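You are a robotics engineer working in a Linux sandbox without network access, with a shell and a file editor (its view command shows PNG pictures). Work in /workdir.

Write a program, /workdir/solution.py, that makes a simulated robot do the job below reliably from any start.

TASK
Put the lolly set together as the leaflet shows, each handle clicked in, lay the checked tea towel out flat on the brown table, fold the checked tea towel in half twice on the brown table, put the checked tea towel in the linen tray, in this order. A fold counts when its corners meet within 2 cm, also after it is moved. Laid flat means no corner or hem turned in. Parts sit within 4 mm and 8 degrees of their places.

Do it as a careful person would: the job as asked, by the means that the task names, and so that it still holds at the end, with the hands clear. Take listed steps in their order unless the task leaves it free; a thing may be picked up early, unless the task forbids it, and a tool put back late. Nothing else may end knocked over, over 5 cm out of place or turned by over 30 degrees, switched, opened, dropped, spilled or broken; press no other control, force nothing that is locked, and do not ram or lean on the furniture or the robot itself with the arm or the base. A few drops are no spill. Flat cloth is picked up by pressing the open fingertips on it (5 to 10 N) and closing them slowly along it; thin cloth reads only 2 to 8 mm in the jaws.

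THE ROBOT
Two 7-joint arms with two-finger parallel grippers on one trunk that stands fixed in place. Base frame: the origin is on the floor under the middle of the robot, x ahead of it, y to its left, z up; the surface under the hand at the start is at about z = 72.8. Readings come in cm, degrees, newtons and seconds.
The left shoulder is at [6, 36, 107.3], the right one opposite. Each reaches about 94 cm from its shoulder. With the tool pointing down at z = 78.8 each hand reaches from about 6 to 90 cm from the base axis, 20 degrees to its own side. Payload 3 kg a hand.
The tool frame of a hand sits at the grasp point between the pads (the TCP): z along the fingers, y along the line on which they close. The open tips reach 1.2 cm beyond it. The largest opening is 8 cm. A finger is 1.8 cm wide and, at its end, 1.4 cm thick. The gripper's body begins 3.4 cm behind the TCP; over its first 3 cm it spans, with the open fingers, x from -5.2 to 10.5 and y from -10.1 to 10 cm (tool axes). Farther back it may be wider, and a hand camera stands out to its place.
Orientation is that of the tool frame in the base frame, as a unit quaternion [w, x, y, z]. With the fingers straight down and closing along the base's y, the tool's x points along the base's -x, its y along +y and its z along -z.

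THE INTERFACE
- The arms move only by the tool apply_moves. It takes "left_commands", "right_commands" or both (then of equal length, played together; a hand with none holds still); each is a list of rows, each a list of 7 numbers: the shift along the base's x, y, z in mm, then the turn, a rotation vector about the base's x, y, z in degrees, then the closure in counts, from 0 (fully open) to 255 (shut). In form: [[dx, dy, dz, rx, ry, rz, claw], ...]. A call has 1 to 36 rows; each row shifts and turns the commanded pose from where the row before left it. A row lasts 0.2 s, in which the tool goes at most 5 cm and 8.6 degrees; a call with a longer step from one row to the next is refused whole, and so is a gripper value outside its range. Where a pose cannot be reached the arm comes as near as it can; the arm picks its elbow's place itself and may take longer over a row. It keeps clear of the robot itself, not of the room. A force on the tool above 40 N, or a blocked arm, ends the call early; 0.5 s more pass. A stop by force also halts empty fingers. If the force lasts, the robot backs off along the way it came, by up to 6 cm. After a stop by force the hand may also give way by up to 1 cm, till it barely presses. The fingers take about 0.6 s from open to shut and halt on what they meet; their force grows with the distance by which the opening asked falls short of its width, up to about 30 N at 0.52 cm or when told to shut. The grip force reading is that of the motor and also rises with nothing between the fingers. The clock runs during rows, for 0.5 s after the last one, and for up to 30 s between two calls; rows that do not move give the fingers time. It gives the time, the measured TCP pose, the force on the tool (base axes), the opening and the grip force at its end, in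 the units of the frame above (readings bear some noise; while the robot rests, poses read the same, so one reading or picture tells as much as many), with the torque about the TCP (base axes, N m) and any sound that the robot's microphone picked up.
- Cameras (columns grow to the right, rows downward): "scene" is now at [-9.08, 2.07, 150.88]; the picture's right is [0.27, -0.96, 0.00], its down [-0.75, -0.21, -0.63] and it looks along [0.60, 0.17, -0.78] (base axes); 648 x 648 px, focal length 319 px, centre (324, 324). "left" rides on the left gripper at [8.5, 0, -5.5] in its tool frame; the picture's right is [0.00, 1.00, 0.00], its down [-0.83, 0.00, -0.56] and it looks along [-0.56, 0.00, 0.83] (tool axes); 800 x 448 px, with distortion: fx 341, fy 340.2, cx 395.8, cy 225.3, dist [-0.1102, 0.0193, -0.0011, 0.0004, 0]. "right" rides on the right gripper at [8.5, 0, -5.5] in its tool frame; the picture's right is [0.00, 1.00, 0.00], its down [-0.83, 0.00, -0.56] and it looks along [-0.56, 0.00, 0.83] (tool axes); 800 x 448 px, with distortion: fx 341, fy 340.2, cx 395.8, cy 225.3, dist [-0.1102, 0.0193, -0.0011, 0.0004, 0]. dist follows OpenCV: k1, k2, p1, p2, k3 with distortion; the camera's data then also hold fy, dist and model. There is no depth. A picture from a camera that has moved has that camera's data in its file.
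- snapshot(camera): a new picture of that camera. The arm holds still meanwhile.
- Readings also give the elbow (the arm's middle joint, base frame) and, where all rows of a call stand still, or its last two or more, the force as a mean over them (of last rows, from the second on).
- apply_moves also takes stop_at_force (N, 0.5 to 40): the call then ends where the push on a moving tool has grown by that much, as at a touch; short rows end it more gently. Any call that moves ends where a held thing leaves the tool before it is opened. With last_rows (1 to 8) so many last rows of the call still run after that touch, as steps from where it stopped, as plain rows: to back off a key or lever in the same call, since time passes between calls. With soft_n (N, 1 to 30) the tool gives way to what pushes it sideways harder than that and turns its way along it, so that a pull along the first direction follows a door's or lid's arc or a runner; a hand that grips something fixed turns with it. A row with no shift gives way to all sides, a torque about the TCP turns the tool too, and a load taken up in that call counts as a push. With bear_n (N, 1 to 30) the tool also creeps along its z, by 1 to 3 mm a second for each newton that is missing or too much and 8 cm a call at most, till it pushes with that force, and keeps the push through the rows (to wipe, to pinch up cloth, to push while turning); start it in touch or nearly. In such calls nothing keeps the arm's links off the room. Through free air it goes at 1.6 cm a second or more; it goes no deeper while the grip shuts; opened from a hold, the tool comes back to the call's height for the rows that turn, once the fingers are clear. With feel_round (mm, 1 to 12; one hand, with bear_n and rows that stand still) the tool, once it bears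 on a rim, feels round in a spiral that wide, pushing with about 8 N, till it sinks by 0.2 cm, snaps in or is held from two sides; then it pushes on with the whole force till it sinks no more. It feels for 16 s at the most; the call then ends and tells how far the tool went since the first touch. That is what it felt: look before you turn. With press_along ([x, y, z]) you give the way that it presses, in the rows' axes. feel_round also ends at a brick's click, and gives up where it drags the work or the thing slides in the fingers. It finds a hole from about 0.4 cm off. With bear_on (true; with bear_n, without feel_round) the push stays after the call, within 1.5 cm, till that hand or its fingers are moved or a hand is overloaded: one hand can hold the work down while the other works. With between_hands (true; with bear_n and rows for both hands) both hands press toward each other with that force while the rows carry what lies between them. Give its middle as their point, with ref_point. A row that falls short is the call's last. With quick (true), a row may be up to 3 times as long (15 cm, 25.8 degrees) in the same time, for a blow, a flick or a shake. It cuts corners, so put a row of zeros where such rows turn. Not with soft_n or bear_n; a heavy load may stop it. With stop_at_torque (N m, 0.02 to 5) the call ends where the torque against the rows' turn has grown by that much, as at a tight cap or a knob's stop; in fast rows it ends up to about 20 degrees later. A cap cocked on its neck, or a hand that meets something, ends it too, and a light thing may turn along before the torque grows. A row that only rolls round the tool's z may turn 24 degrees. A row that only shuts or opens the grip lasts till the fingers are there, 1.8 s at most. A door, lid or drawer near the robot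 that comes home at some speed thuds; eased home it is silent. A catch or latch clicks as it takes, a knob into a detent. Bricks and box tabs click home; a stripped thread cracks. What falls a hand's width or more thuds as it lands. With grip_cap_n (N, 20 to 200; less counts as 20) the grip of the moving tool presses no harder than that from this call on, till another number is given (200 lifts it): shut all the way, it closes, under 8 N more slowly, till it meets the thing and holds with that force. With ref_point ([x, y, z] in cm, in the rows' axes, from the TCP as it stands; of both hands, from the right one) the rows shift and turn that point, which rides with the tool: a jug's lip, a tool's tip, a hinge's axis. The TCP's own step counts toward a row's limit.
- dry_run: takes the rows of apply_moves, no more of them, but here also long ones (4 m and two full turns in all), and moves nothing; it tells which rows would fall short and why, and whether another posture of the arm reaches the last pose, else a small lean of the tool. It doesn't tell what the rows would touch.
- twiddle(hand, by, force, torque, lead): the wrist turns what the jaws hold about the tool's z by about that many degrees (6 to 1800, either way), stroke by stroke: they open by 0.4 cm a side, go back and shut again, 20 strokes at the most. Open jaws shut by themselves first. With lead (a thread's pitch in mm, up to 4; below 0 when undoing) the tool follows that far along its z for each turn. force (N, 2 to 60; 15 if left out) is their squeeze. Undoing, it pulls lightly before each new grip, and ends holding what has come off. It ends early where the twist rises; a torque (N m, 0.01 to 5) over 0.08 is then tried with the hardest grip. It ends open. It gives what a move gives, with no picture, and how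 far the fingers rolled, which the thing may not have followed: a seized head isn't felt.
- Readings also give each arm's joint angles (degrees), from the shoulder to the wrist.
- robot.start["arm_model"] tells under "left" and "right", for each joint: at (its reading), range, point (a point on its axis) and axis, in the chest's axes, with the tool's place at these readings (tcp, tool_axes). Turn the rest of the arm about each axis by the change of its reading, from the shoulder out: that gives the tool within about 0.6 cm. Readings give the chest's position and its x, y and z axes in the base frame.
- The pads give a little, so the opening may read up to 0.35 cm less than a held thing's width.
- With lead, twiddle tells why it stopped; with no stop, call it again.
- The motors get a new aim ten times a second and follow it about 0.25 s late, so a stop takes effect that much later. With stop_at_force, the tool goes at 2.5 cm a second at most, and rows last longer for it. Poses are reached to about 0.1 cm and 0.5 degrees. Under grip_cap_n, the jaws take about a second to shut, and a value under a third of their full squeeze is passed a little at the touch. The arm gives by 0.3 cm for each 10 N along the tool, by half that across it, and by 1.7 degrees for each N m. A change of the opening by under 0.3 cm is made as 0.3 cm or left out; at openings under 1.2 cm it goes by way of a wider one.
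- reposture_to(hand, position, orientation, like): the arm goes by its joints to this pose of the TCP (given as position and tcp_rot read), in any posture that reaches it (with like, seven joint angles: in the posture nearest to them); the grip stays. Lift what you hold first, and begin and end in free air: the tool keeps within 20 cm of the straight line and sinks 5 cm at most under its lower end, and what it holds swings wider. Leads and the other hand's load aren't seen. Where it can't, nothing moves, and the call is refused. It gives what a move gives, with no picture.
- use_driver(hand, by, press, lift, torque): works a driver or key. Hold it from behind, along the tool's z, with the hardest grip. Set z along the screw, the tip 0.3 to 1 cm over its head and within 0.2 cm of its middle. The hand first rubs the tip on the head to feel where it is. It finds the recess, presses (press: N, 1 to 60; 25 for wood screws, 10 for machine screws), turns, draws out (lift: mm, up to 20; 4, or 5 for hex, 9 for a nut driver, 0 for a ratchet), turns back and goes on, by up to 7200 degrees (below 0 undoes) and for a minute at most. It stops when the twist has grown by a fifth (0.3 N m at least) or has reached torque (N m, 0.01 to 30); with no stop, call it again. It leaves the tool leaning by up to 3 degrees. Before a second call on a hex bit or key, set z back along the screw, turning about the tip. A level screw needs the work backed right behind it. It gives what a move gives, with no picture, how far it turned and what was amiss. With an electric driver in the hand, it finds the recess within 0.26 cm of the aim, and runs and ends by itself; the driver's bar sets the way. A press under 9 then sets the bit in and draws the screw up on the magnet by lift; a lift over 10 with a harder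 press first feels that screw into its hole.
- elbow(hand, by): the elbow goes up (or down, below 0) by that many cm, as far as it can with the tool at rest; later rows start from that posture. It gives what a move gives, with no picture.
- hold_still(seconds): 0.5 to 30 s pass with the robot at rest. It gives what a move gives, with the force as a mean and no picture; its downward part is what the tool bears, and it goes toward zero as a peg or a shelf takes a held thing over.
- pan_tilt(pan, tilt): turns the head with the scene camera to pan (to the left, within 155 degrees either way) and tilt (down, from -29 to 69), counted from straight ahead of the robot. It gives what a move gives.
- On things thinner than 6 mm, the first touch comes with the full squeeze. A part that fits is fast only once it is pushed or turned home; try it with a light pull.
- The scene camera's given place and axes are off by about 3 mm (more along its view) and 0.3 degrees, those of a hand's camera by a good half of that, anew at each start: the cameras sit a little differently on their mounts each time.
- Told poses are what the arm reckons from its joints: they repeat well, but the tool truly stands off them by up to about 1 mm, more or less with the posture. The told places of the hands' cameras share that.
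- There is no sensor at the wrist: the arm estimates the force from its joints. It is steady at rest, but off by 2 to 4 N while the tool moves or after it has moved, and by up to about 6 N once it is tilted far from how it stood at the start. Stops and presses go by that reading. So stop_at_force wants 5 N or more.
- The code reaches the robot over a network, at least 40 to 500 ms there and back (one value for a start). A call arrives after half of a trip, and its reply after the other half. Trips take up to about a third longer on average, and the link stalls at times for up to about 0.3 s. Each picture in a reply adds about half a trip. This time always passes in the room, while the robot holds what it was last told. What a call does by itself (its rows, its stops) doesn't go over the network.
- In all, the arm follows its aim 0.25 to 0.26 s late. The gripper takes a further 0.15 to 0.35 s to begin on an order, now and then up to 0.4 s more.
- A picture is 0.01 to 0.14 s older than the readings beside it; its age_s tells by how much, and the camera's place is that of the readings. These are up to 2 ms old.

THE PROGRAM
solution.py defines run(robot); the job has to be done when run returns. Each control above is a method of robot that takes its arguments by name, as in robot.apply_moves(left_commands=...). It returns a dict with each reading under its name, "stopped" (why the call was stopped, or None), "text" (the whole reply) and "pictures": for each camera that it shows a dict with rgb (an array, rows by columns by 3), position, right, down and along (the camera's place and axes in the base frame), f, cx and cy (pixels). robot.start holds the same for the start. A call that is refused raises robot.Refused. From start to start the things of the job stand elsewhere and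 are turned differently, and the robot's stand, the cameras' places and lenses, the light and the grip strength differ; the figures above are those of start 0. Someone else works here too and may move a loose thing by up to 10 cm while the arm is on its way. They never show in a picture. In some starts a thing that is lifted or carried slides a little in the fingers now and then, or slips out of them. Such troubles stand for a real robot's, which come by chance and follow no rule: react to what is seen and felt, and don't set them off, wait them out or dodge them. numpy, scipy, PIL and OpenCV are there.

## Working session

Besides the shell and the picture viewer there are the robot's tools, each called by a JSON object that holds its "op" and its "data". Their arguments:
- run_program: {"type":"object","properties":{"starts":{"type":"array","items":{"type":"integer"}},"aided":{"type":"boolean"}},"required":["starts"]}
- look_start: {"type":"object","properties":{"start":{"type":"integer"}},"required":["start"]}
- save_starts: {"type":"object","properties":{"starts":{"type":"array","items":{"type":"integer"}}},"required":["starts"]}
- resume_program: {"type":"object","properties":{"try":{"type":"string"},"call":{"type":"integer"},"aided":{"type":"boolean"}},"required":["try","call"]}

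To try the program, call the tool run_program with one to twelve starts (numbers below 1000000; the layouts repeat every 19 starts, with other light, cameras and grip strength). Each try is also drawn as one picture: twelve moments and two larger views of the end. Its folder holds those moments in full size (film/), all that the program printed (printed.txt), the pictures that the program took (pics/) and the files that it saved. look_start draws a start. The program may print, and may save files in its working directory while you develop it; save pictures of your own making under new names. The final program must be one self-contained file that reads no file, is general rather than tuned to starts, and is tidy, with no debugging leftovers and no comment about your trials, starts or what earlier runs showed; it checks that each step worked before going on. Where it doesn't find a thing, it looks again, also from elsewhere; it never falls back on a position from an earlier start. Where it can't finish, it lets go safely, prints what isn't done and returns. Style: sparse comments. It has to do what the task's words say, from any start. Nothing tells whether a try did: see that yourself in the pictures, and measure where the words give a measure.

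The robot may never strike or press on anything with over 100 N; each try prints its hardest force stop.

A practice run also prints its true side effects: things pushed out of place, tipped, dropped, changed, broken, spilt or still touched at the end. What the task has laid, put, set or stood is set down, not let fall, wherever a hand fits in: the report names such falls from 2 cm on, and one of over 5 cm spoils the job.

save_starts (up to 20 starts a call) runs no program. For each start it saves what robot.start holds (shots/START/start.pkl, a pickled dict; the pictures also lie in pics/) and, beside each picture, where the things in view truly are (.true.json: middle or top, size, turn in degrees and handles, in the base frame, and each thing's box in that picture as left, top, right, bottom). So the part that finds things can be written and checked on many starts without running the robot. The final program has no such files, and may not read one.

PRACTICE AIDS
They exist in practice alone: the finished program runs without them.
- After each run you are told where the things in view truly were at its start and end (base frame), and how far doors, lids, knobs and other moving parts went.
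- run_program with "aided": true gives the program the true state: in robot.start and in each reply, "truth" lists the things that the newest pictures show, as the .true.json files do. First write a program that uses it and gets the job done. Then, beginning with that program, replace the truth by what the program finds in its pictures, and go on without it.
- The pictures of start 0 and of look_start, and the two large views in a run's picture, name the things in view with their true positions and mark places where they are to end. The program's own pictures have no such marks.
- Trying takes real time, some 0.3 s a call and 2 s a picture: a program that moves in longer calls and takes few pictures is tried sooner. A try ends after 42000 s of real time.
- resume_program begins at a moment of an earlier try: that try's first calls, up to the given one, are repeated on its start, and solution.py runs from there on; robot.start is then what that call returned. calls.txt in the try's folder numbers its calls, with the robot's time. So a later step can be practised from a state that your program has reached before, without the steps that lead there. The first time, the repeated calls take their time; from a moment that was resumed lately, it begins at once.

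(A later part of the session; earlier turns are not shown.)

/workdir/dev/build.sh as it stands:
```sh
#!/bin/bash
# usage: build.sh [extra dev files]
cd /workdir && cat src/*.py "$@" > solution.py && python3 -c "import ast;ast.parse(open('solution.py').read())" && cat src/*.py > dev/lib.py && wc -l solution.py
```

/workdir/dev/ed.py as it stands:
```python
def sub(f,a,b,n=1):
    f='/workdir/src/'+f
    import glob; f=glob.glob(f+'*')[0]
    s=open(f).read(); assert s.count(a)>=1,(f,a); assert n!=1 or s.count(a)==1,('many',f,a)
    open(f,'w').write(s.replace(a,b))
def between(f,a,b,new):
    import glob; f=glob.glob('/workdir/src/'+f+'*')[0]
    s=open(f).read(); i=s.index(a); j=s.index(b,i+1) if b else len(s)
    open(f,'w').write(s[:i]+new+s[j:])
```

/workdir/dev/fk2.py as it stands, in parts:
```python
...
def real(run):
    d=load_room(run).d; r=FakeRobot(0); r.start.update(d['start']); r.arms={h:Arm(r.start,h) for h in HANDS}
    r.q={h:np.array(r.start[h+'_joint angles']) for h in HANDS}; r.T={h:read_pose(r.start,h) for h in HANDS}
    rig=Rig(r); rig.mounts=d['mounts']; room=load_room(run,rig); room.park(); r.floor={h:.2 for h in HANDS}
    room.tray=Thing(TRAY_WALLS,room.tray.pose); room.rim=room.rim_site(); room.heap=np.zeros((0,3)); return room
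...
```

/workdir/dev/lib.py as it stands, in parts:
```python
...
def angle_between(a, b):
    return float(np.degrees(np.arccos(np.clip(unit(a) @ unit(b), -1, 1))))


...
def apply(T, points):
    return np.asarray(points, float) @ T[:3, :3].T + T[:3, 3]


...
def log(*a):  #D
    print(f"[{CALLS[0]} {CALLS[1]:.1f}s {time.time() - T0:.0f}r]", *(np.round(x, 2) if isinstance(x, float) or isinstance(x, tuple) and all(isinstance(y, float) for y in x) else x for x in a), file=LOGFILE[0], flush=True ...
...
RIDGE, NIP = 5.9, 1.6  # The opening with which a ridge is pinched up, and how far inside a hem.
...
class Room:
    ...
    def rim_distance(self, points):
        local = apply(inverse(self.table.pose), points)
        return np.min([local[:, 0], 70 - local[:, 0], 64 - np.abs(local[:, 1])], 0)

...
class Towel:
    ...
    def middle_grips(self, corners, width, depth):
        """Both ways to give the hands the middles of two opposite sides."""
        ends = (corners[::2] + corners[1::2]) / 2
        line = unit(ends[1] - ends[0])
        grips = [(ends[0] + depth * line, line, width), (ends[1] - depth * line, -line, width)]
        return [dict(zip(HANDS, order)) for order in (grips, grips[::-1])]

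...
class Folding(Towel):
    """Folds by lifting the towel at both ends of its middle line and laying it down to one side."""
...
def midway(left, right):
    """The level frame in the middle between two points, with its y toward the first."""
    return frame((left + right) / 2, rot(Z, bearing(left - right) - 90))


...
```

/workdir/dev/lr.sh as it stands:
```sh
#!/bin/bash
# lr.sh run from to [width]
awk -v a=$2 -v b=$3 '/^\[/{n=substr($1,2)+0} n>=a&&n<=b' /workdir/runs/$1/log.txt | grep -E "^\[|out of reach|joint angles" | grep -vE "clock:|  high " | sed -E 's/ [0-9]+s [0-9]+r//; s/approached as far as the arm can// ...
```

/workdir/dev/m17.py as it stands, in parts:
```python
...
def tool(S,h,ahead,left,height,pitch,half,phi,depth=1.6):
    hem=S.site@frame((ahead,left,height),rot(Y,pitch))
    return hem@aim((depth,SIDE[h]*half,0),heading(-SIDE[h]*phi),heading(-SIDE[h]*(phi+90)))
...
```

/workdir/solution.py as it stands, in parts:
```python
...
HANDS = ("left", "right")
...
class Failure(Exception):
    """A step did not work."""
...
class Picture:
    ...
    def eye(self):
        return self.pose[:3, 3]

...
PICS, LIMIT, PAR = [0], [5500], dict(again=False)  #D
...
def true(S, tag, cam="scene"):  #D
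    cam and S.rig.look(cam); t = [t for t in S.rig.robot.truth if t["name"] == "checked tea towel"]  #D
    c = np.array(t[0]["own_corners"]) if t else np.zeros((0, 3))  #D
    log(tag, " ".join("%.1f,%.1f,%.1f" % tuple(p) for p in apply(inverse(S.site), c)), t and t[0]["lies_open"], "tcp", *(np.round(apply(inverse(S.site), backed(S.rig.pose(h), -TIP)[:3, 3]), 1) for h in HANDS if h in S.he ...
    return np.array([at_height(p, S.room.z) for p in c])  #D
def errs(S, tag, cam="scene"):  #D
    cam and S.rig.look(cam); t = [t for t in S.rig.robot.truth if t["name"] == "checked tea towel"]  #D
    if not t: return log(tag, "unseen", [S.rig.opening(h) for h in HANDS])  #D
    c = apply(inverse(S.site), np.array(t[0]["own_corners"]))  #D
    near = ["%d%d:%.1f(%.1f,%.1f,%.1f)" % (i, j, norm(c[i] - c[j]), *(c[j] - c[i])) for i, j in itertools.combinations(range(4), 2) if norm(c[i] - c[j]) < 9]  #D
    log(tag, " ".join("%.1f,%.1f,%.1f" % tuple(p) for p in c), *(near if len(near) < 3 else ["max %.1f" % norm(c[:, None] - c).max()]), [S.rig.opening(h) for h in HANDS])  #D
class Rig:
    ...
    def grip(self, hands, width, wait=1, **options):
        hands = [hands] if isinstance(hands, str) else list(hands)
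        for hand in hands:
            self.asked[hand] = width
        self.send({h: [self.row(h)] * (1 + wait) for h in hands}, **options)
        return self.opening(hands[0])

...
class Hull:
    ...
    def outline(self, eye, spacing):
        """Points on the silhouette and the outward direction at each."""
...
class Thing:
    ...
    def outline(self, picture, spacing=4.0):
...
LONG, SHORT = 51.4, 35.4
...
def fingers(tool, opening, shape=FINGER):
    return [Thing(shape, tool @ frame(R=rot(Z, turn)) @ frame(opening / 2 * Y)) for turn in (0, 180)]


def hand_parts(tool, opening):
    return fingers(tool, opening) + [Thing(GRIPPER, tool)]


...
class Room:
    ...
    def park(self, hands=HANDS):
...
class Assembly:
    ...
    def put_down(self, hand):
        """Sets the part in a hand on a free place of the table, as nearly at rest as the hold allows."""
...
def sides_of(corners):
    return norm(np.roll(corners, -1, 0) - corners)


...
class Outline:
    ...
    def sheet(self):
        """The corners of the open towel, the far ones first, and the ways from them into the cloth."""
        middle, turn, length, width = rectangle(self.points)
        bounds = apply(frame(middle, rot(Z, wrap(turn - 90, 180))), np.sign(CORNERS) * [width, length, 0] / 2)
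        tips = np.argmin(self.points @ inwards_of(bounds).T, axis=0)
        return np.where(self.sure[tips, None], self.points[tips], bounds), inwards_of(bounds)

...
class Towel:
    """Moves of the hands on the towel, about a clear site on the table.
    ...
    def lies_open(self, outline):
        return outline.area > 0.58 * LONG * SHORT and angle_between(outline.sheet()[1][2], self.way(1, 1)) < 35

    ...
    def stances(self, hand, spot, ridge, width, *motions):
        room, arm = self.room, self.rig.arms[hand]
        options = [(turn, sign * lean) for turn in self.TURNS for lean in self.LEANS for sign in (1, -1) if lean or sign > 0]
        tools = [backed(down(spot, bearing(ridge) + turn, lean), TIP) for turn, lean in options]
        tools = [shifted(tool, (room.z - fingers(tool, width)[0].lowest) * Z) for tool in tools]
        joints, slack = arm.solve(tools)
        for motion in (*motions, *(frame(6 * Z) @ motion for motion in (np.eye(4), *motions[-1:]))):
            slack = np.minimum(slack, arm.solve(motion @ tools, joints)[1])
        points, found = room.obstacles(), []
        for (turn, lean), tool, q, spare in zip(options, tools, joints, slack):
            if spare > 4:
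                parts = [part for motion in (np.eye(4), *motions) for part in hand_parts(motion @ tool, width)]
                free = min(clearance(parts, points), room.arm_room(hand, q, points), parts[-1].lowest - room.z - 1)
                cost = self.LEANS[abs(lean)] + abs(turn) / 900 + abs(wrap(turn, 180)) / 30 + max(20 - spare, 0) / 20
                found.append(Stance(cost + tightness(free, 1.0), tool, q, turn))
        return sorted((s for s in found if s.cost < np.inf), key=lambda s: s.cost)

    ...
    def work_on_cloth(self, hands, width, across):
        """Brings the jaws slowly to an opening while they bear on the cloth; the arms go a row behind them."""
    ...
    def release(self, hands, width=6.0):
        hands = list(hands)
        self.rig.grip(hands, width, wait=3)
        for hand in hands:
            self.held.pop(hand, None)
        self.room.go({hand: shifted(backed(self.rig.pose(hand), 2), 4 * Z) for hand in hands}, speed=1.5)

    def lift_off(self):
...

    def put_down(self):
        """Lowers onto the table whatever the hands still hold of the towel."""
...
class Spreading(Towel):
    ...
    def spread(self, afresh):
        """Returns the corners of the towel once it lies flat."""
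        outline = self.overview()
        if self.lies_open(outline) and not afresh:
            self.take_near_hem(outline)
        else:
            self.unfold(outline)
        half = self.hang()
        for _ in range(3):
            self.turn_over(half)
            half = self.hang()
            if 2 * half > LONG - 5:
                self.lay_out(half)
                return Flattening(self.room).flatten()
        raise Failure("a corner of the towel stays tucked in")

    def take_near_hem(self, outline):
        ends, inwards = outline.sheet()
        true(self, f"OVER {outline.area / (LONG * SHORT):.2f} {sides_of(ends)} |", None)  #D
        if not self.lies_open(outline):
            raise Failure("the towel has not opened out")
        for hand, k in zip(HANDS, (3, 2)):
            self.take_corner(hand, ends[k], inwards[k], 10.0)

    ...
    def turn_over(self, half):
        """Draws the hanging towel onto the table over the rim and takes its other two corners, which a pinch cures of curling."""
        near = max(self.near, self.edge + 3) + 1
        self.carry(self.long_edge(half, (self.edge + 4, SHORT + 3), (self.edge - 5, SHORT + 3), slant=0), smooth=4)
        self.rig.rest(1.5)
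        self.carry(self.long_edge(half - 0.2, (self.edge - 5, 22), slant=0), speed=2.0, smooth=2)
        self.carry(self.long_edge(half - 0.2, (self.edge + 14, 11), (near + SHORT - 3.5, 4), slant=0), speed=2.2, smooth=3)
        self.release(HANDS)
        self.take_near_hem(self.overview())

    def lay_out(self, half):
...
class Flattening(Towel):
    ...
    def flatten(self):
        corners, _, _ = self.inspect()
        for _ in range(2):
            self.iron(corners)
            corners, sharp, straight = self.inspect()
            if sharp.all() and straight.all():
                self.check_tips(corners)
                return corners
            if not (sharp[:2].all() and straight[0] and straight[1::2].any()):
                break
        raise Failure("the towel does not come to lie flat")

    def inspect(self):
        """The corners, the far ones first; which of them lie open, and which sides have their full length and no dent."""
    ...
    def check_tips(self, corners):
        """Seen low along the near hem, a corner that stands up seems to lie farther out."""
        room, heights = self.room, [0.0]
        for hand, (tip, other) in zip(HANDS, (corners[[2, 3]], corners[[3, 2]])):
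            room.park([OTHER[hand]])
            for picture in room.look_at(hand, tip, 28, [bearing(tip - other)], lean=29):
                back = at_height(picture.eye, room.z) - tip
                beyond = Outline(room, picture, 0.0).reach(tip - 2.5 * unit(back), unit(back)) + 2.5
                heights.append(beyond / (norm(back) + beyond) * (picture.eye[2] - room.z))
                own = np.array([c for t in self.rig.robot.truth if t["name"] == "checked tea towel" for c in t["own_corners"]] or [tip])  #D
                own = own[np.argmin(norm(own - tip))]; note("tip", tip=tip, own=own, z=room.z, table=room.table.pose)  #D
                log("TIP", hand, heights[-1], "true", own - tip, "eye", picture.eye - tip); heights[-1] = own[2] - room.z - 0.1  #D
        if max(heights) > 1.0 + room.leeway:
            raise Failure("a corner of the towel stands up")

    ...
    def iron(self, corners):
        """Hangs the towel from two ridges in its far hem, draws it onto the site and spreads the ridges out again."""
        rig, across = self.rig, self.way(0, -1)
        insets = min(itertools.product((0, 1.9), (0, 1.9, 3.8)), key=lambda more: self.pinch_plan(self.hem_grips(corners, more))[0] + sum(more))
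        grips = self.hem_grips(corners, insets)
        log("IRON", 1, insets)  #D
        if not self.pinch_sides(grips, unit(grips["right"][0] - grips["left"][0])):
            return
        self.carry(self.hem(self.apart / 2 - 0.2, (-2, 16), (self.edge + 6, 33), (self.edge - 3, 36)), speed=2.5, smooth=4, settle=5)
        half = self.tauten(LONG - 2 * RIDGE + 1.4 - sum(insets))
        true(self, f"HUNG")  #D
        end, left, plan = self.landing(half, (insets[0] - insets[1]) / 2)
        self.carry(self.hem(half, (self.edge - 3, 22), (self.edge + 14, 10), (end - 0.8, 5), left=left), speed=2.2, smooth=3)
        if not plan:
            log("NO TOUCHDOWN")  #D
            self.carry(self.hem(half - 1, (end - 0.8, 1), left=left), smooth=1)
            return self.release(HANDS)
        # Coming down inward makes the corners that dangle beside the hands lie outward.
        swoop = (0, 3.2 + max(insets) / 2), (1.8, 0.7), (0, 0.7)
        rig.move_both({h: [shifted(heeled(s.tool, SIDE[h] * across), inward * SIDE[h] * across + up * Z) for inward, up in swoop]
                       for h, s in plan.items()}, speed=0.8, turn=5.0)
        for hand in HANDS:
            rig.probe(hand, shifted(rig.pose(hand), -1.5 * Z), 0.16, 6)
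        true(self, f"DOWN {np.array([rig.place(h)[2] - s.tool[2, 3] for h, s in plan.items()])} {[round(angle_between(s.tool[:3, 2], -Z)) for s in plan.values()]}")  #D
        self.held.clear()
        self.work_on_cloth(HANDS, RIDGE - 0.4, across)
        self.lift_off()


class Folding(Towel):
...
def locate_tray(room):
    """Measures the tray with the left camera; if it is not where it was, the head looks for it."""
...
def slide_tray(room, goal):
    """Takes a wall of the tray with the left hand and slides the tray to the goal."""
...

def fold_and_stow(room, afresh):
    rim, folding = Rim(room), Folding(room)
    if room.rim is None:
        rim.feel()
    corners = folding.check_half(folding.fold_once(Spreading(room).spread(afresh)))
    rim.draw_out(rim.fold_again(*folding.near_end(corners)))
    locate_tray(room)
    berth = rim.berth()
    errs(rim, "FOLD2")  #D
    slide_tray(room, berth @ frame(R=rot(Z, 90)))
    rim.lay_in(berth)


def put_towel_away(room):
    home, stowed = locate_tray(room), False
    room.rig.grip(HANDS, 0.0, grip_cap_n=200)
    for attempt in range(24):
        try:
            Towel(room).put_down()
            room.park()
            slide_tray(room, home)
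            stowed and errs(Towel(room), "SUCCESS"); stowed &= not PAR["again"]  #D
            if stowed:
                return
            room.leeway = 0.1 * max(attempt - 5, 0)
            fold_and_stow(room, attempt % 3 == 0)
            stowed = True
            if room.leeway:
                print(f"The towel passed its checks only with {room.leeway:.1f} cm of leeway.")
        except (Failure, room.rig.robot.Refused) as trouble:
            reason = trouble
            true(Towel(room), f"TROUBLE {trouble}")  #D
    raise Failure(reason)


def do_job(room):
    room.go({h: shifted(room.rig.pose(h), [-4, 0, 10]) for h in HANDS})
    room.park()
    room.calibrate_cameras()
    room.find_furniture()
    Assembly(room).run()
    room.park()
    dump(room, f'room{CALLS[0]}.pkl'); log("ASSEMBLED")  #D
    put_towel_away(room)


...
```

View /workdir/dev/a.png

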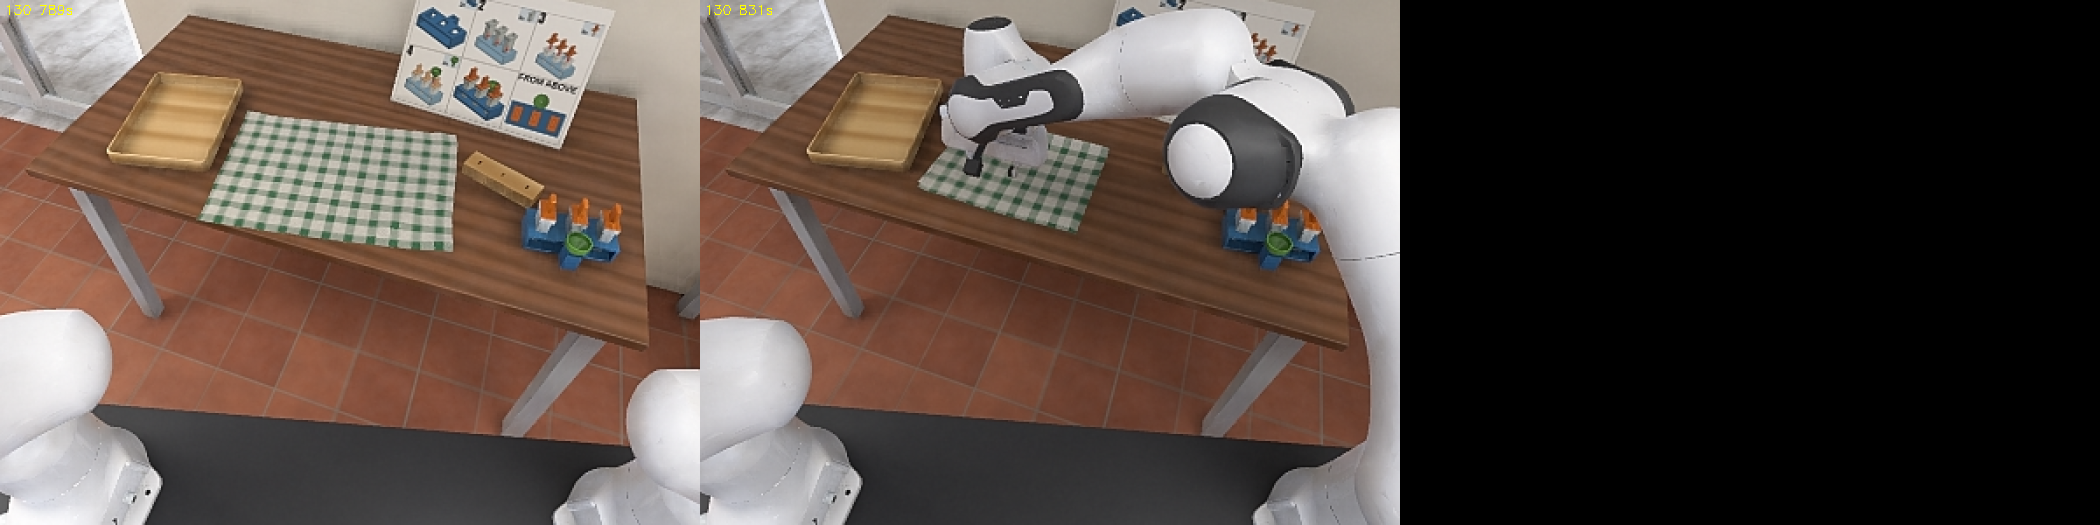

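```bash
cd /workdir/dev && cat > t60.py <<'EOF'
from m27 import *
import re
for a in sys.argv[1:]:
    run,call=a.split(':'); room=real(run); F=Folding(room)
    L=open(f'/workdir/runs/{run}/log.txt').read().split('\n')
    m=[l for l in L if '] measured' in l and int(l.split()[0][1:])<=int(call)][-1]
    c=apply(F.site,np.array([list(map(float,p.split(',')))+[.2] for p in m.split('measured')[1].split()[:4]]))
    side=midway(c[3],c[2]); d0=room.rim_distance(side[None,:3,3])[0]; print(run,side[:2,3],d0,[l.split(']',1)[1] for l in L if '] felt' in l and 'plug' not in l])
    for d,r in ((0,0),(2,0),(3,0),(4,0),(5,0),(2,3),(3,3),(4,3)):
        cc=c-d*side[:3,0]-r*side[:3,1]
        print(d,r,[(round(p[0],1),p[1] and [round(angle_between(s.tool[:3,2],-Z)) for s in p[1].values()]) for p in map(F.middle_plan,F.middle_grips(cc,RIDGE,NIP))])
EOF
OMP_NUM_THREADS=1 python3 t60.py 124_start130:800 124_start92:580; grep -B2 MISSED ../runs/12[034]_start*/log.txt ../runs/11[789]_start*/log.txt | grep -E "pinch" | cut -c1-170
```

```text
124_start130 [50.79  8.12] 2.208742211589829 [' felt 0.95 1.08 [46.18  4.07 72.66]']
0 0 [(np.float64(3.8), [25, 17]), (inf, None)]
2 0 [(np.float64(2.4), [25, 12]), (np.float64(7.0), [6, 35])]
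3 0 [(np.float64(1.9), [25, 12]), (np.float64(6.4), [6, 35])]
4 0 [(np.float64(1.3), [25, 6]), (np.float64(3.2), [6, 24])]
5 0 [(np.float64(1.0), [25, 6]), (np.float64(2.7), [6, 24])]
2 3 [(np.float64(2.9), [25, 17]), (np.float64(3.3), [6, 24])]
3 3 [(np.float64(2.2), [25, 12]), (np.float64(2.8), [6, 24])]
4 3 [(np.float64(1.7), [25, 12]), (np.float64(1.5), [6, 17])]
124_start92 [50.25  7.68] 0.8025133650006069 [' felt -0.08 -0.04 [46.62  1.88 72.48]']
0 0 [(np.float64(3.9), [25, 17]), (inf, None)]
2 0 [(np.float64(2.4), [25, 12]), (np.float64(6.4), [6, 35])]
3 0 [(np.float64(1.8), [25, 12]), (np.float64(3.2), [6, 24])]
4 0 [(np.float64(1.3), [25, 6]), (np.float64(2.7), [6, 24])]
5 0 [(np.float64(1.0), [25, 6]), (np.float64(1.5), [0, 17])]
2 3 [(np.float64(3.0), [25, 17]), (np.float64(2.8), [6, 24])]
3 3 [(np.float64(2.2), [25, 12]), (np.float64(1.5), [6, 17])]
4 3 [(np.float64(1.7), [25, 12]), (np.float64(1.0), [6, 12])]
../runs/123_start124/log.txt-[504 1131.2s 2007r] pinch left right w [5.9 5.9] touch [0.29 0.38] lean [(1, 0), (1, 0)] [0.27, 0.0]
../runs/124_start124/log.txt-[783 1889.3s 4422r] pinch left right w [5.9 5.9] touch [0.28 0.21] lean [(1, 0), (1, 0)] [0.27, 0.05]
../runs/124_start92/log.txt-[829 1871.6s 4795r] pinch left right w [5.9 5.9] touch [0.34 0.16] lean [(1, 0), (1, 0)] [0.24, 0.0]
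../runs/117_start64/log.txt-[1010 2403.1s 4903r] pinch left right w [5.9 5.9] touch [0.18 0.25] lean [(1, 0), (1, 0)] [0.26, 0.0]
../runs/118_start92/log.txt-[1028 2284.2s 4566r] pinch left right w [5.9 5.9] touch [0.4  0.08] lean [(1, 0), (1, 0)] [0.0, 0.35]
../runs/119_start80/log.txt-[479 1252.6s 1839r] pinch left right w [5.9 5.9] touch [0.52 0.22] lean [(1, 0), (12, 0)] [0.0, 0.24]
```

```bash
cd /workdir && dev/lr.sh 124_start92 608 670 200 | grep -v -E "posture|SPIKE|measured|HUNG|DOWN|IRON|round|pressed|TIP|FLAWS|SMOO|under" | sed -E 's/ [0-9.]+s [0-9]+r\]/]/' | head -24; dev/lr.sh 124_start48 440 575 150 | grep -E "OVER|taut|stretch|TROUBLE|SHORT" | sed -E 's/ [0-9.]+s [0-9]+r\]/]/'; cat runs/11[789]_*/log.txt runs/12[34]_*/log.txt | grep -o -E "TROUBLE [a-zA-Z' ]+" | sed -E 's/ +$//' | sort | uniq -c | sort -rn | head -30
```

```text
[608] FOLD1 [ 0.44  0.84 -0.36] [0.08 0.76] | -25.5,-5.0,0.4 -7.2,25.8,0.4 -5.8,26.1,0.1 -24.7,-4.3,0.3 03:1.1(0.8,0.7,-0.1) 12:1.5(1.5,0.4,-0.3) [5.97, 5.95]
[608] LEANS [-10, 0]
[613] below [-25.44  -5.07  -3.59 -17.7 ] | -25.5,-5.0,0.4 -7.2,25.8,0.4 -5.8,26.1,0.1 -24.7,-4.3,0.3 03:1.1(0.8,0.7,-0.1) 12:1.5(1.5,0.4,-0.3) [0.0, 0.0]
[626] at rim -27.4,5.4,-3.9 5.5,5.3,0.6 6.6,4.4,0.1 -27.0,5.3,-2.8 03:1.2(0.4,-0.1,1.1) 12:1.5(1.1,-0.9,-0.5) [0.0, 0.0]
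[641] shut -29.2,2.8,1.7 3.9,5.8,0.5 5.4,4.9,0.1 -27.1,1.8,1.2 03:2.3(2.0,-1.0,-0.5) 12:1.8(1.5,-0.9,-0.4) [0.35, 0.3]
[650] below [-18.86   8.67 -24.73 -15.92] | -14.1,0.5,12.4 -16.5,8.4,0.1 -18.8,7.4,0.8 -12.0,-0.9,11.5 03:2.7(2.2,-1.4,-0.9) 12:2.6(-2.3,-1.0,0.7) [0.34, 0.29]
[653] below [-19.56   9.44 -24.01 -15.6 ] | -18.5,4.6,6.4 -17.6,8.9,0.1 -19.8,7.8,0.8 -16.4,3.1,5.5 max 8.0 [0.34, 0.29]
[656] below [-21.16  10.37 -23.59 -15.85] | -20.4,5.6,3.6 -19.3,9.5,0.1 -21.4,8.1,0.8 -18.3,4.1,2.7 max 6.1 [0.35, 0.29]
[659] below [-22.97  11.   -23.21 -15.33] | -21.9,6.4,3.5 -21.1,10.3,0.1 -23.2,8.7,0.7 -19.8,5.2,2.5 max 5.8 [0.35, 0.29]
[664] down -23.5,7.0,3.5 -23.2,10.9,0.1 -25.0,9.1,0.7 -21.3,6.0,2.5 max 5.8 [0.35, 0.29]
[666] let go -23.5,7.0,3.5 -23.2,10.9,0.1 -25.0,9.1,0.7 -21.3,6.0,2.5 max 5.8 [3.97, 3.98]
[668] PACKET [19.02 19.33] 27.2 0.8 | -25.8,8.7,1.8 -23.2,10.9,0.1 -25.1,9.1,0.4 -24.1,7.9,1.5 max 3.8 [3.97, 3.98]
[669] TROUBLE the corners of the folded towel do not meet -25.7,8.7,1.8 -23.1,10.9,0.1 -25.0,9.1,0.4 -24.0,7.9,1.5 0.26 tcp
[453]    taut 45.07 [0.  1.  0.6 0.5 4.  7.8]
[464] OVER 0.91 [47.15 33.2  47.64 36.34] | 16.8,-25.9,3.0 -14.2,-20.7,0.3 -15.9,23.5,0.5 17.5,21.5,2.6 0.89 tcp
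[491]    taut 47.17 [-0.3  0.4  0.2  0.9  1.8  1.9  4.1 11.2]
[492]   SHORT 1 2 [0.4 0.3] [0.6 0.5] [-16. -72.  -8. 160.  -8.  91. -94.] [ 40. -15.  12. 125.   3.  70. -55.] stops so far: 2, the har
[502] OVER 0.81 [44.37 36.8  45.45 30.76] | -14.5,-17.4,0.2 14.7,-19.1,3.8 12.5,22.8,1.3 -13.0,23.3,-0.0 0.77 tcp
[539]    taut 47.39 [0.8 1.1 1.9 1.9 1.9 2.1 3.9 7.4]
[548] OVER 0.82 [43.11 35.72 45.36 33.14] | 20.6,-17.5,1.4 -13.6,-17.4,0.4 -14.8,23.3,0.5 13.5,19.3,0.2 0.79 tcp
[571]    taut 45.31 [-0.2  0.9  1.6  1.6  3.9  5.5]
[572] TROUBLE a corner of the towel stays tucked in 3.2,-19.3,5.7 3.1,-19.3,39.5 3.4,23.2,38.3 7.5,21.4,9.0 0.08 tcp [ 4.  22.6 38.4] [ 
     62 TROUBLE a move was stopped
     47 TROUBLE a handle has to be put down where there is more room
     31 TROUBLE the towel does not come to lie flat
     19 TROUBLE no handle is within reach
     18 TROUBLE a corner of the towel is not where it should be
     10 TROUBLE a funnel is not where it was
      9 TROUBLE the mould has slid too far in the right hand
      8 TROUBLE the first fold is askew
      6 TROUBLE there is no clear way for the arms
      6 TROUBLE the towel is not in the right hand
      6 TROUBLE a mould has to be put down where there is more room
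      5 TROUBLE the corners of the folded towel do not meet
      4 TROUBLE the right hand gets no hold of the towel
      4 TROUBLE the funnel is not to be seen in the right hand
      4 TROUBLE a mould is not where it was
      3 TROUBLE the left hand gets no hold of the towel
      3 TROUBLE the arms cannot fold the towel where it lies
      3 TROUBLE a corner of the towel stands up
      2 TROUBLE the towel has not opened out
      2 TROUBLE the mould has slid too far in the left hand
      2 TROUBLE the mould does not go into its place
      2 TROUBLE the hands find no place to meet
      2 TROUBLE the fingers met something on the way to a mould
      2 TROUBLE a hand did not get to its goal
      2 TROUBLE a corner of the towel stays tucked in
      1 TROUBLE the tray does not go where it should
      1 TROUBLE the towel is not in the left hand
      1 TROUBLE the towel does not come open
      1 TROUBLE the right camera cannot be brought over the towel
      1 TROUBLE the mould is not to be seen in the left hand
```

```bash
cd /workdir/dev && cat > t61.py <<'EOF'
import glob,re
rows=[]
for d in sorted(glob.glob('/workdir/runs/11[5789]_start*')+glob.glob('/workdir/runs/12[34]_start*')):
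    row=[]
    for l in open(d+'/log.txt'):
        s=l.split(']',1)[-1].split()
        if not s: continue
        if s[0]=='OVER': v=re.findall(r'[\d.]+',l.split('OVER')[1]); row.append(float(v[3]))
        elif s[0]=='flaps': row=['U']
        elif s[0] in('place','TIP') or s[0]=='TROUBLE':
            n=[x for x in row if x!='U']
            if n: rows.append((min(n),d.split('/')[-1],row,'ok' if s[0]!='TROUBLE' else ' '.join(s[1:8])))
            row=[]
rows.sort(key=lambda r:r[0])
for r in rows[:26]: print(*r[1:])
import collections; print(collections.Counter(r[3] for r in rows[26:]))
EOF
python3 t61.py
```

```text
117_start75 ['U', 1.1] a corner of the towel is not
118_start81 ['U', 1.1] a corner of the towel is not
117_start60 ['U', 3.6] a corner of the towel is not
118_start76 ['U', 5.8] ok
118_start85 ['U', 6.2] ok
118_start92 ['U', 7.8] the arms cannot fold the towel where
118_start81 ['U', 8.0] a corner of the towel is not
117_start64 ['U', 10.3] the towel does not come to lie
118_start80 ['U', 11.3] ok
117_start72 ['U', 11.4] ok
117_start68 ['U', 11.7] the towel does not come to lie
118_start80 ['U', 11.8] a corner of the towel is not
117_start61 ['U', 12.0] ok
118_start87 ['U', 12.0] ok
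117_start73 ['U', 12.3] ok
118_start87 ['U', 12.5] a corner of the towel is not
117_start58 ['U', 12.7] ok
117_start58 ['U', 12.8] a corner of the towel is not
117_start61 ['U', 12.8] a corner of the towel is not
118_start89 ['U', 12.8] ok
117_start63 ['U', 13.3] ok
118_start78 ['U', 13.4] a corner of the towel is not
117_start64 ['U', 13.5] the towel does not come to lie
117_start68 ['U', 13.5] the towel does not come to lie
118_start84 ['U', 13.9] ok
118_start92 ['U', 14.0] the towel does not come to lie
Counter({'ok': 59, 'the towel does not come to lie': 26, 'the arms cannot fold the towel where': 2, 'a corner of the towel is not': 2, 'a corner of the towel stays tucked': 2, 'the left hand gets no hold of': 1, 'the towel has not opened out 3.1,-16.6,0.2': 1, 'the towel has not opened out -20.6,25.1,0.1': 1, 'the towel is not in the right': 1})
```

```bash
cd /workdir/dev && sed -i 's/11\[5789\]/119/; s/26/20/g' t61.py && python3 t61.py
```

```text
123_start109 ['U', 43.9, 44.65, 45.72] a corner of the towel stays tucked
119_start81 ['U', 44.21] a corner of the towel is not
124_start124 [46.79, 44.95, 46.86] the towel has not opened out 3.1,-16.6,0.2
124_start124 ['U', 47.22, 45.13, 46.71] the towel does not come to lie
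124_start48 ['U', 47.64, 45.45, 45.36] a corner of the towel stays tucked
123_start124 [47.87, 46.78, 47.49] ok
123_start124 ['U', 46.81, 48.11] the towel does not come to lie
123_start124 ['U', 48.54] ok
119_start81 ['U', 49.21] the towel does not come to lie
119_start81 ['U', 49.22] the towel does not come to lie
119_start80 [49.42, 51.34] the towel does not come to lie
124_start48 ['U', 49.75] ok
119_start103 ['U', 50.04] ok
124_start129 ['U', 50.04] ok
119_start81 ['U', 50.11] ok
124_start130 ['U', 50.23] ok
123_start92 ['U', 50.25] ok
124_start124 ['U', 50.29] the towel does not come to lie
123_start106 ['U', 50.46] ok
123_start109 ['U', 50.47] ok
Counter({'ok': 34, 'the towel does not come to lie': 10, 'the towel has not opened out -20.6,25.1,0.1': 1, 'the towel is not in the right': 1})
```

```bash
cd /workdir/dev && cat > e.py <<'EOF'
from ed import *
sub('32','''                parts = [part for motion in (np.eye(4), *motions) for part in hand_parts(motion @ tool, width)]
''','''                parts = [finger for share in (0, 0.33, 0.67) for finger in fingers(tool, share * width)]
                parts += [part for motion in (np.eye(4), *motions) for part in hand_parts(motion @ tool, width)]
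''')
sub('32','''        if self.lies_open(outline) and not afresh:
''','''        if self.shows_near_hem(outline) and not afresh:
''')
sub('32','''    def take_near_hem(self, outline):
''','''    def shows_near_hem(self, outline):
        return self.lies_open(outline) and sides_of(outline.sheet()[0])[2] > LONG - 3.3 - 2 * self.room.leeway

    def take_near_hem(self, outline):
''')
sub('32','''        if not self.lies_open(outline):
            raise Failure("the towel has not opened out")
        for hand, k''','''        if not self.shows_near_hem(outline):
            raise Failure("the towel has not opened out")
        for hand, k''')
sub('33','''        for _ in range(2):
            self.iron(corners)
''','''        for _ in range(2):
            if not self.iron(corners):
                self.iron(self.inspect()[0])
''')
sub('33','''        """Hangs the towel from two ridges in its far hem, draws it onto the site and spreads the ridges out again."""''',
 '''        """Hangs the towel from two ridges in its far hem, draws it onto the site and spreads them out; tells whether it got them."""''')
sub('33','''grips["left"][0])):
            return
''','''grips["left"][0])):
            return False
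''')
sub('33','''            return self.release(HANDS)
''','''            self.release(HANDS)
            return True
''')
sub('33','''        self.work_on_cloth(HANDS, RIDGE - 0.4, across)
        self.lift_off()
''','''        self.work_on_cloth(HANDS, RIDGE - 0.4, across)
        self.lift_off()
        return True
''')
sub('33','''; heights[-1] = own[2] - room.z - 0.1  #D''','  #D')
sub('33','max(heights) > 1.0 +','max(heights) > 0.83 +')
between('90','def put_towel_away','def do_job','''def put_towel_away(room):
    home, stowed = locate_tray(room), False
    room.rig.grip(HANDS, 0.0, grip_cap_n=200)
    for attempt in range(30):
        try:
            Towel(room).put_down()
            if attempt:
                with contextlib.suppress(Failure):
                    locate_tray(room)
            room.park()
            slide_tray(room, home)
            stowed and errs(Towel(room), "SUCCESS"); stowed &= not PAR["again"]  #D
            if stowed:
                return
            if room.rig.state["clock"] > PATIENCE:
                break
            room.leeway = 0.1 * max(attempt - 7, 0)
            fold_and_stow(room, attempt % 3 == 0)
            stowed = True
            if room.leeway:
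                print(f"The towel passed its checks only with {room.leeway:.1f} cm of leeway.")
        except (Failure, room.rig.robot.Refused) as trouble:
            print(f"Trying again after {room.rig.state['clock']:.0f} s, as {trouble}.")
            true(Towel(room), f"TROUBLE {trouble}")  #D
    raise Failure("the tray is not back in its place" if stowed else "no attempt ended with it folded in the tray")


''')
sub('90','''def fold_and_stow(''','''PATIENCE = 3400  # Seconds after which the towel is not begun anew.


def fold_and_stow(''')
EOF
python3 e.py && ./build.sh && cat > final.py <<'EOF'
import glob,re,ast
s=''.join(open(f).read() for f in sorted(glob.glob('/workdir/src/*.py')))
s='\n'.join(l for l in s.split('\n') if not l.rstrip().endswith('#D'))
s=re.sub(r'\n{4,}','\n\n\n',s).rstrip()+'\n'
t=ast.parse(s); open('/workdir/solution.py','w').write(s); print(s.count('\n'),'lines; longest',max(map(len,s.split('\n'))))
import builtins,symtable
top={n.get_name() for n in symtable.symtable(s,'s','exec').get_symbols() if n.is_assigned() or n.is_imported() or n.is_namespace()}
def walk(tb):
    for y in tb.get_symbols():
        if y.is_global() and y.get_name() not in top and not hasattr(builtins,y.get_name()): print('UNDEF',tb.get_name(),y.get_name())
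    for c in tb.get_children(): walk(c)
walk(symtable.symtable(s,'s','exec'))
for f in ast.walk(t):
    if isinstance(f,ast.FunctionDef):
        st={n.id for n in ast.walk(f) if isinstance(n,ast.Name) and isinstance(n.ctx,ast.Store)}|{h.name for h in ast.walk(f) if isinstance(h,ast.ExceptHandler) and h.name}|{a.arg for a in f.args.args}
        ld={n.id for n in ast.walk(f) if isinstance(n,ast.Name) and isinstance(n.ctx,ast.Load)}
        if st-ld-{'_','self'}: print('unused',f.name,st-ld-{'_','self'})
for n in top|{f.name for f in ast.walk(t) if isinstance(f,ast.FunctionDef)}|{a.attr for a in ast.walk(t) if isinstance(a,ast.Attribute) and isinstance(a.ctx,ast.Store)}:
    if len(re.findall(r'\b'+n+r'\b',s))<2: print('once',n)
EOF
python3 final.py; grep -n -E "hold_still|pan_tilt|reposture" ../runs/124_start125/calls.txt | awk '{print $3}' | sort | uniq -c | head -3; grep -n "clock" ../solution.py
```

```text
3120 solution.py
2986 lines; longest 145
unused run {'trouble'}
unused follow_stand {'before'}
once triangulate
once optimize
     80 s
1881:    """The towel's rim as a picture shows it on the table, anticlockwise in even steps."""
2952:            if room.rig.state["clock"] > PATIENCE:
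2960:            print(f"Trying again after {room.rig.state['clock']:.0f} s, as {trouble}.")
```

```bash
cd /workdir; python3 dev/final.py; grep -n "as trouble" src/*; grep -n "before" src/*.py | grep -v '#' | head -30; grep -n "triangulate\|optimize" src/*; grep -n '"clock"' src/*
```

```text
2986 lines; longest 145
unused run {'trouble'}
unused follow_stand {'before'}
once optimize
once triangulate
src/22_lolly.py:24:            except Failure as trouble:
src/90_run.py:40:        except (Failure, room.rig.robot.Refused) as trouble:
src/90_run.py:62:    except (Failure, robot.Refused) as trouble:
src/05_rig.py:86:            before = self.place(hand)
src/05_rig.py:89:            if norm(self.place(hand) - before) < 0.15:
src/22_lolly.py:231:        """Ways to push a part into the open: cost, hand, its joints and the tool's poses before and after."""
src/22_lolly.py:375:        room, before = self.room, self.room.stand.pose
src/35_rim.py:157:            aim, before = side @ frame((0.4 * slide - 0.45) * X), side
src/35_rim.py:161:            slide = (inverse(before) @ side)[0, 3]
src/00_core.py:12:from scipy import ndimage, optimize
src/00_core.py:179:def triangulate(eyes, rays):
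src/01_dev.py:10:    return " | ".join(l for l in rig.state["text"].split("\n") if not l.startswith(("left_", "right_", "chest", "head", "clock")) and "joints allow" not in l)  #D
src/01_dev.py:21:            CALLS[1] = r.get("clock", CALLS[1]) or CALLS[1]  #D
src/90_run.py:33:            if room.rig.state["clock"] > PATIENCE:
```

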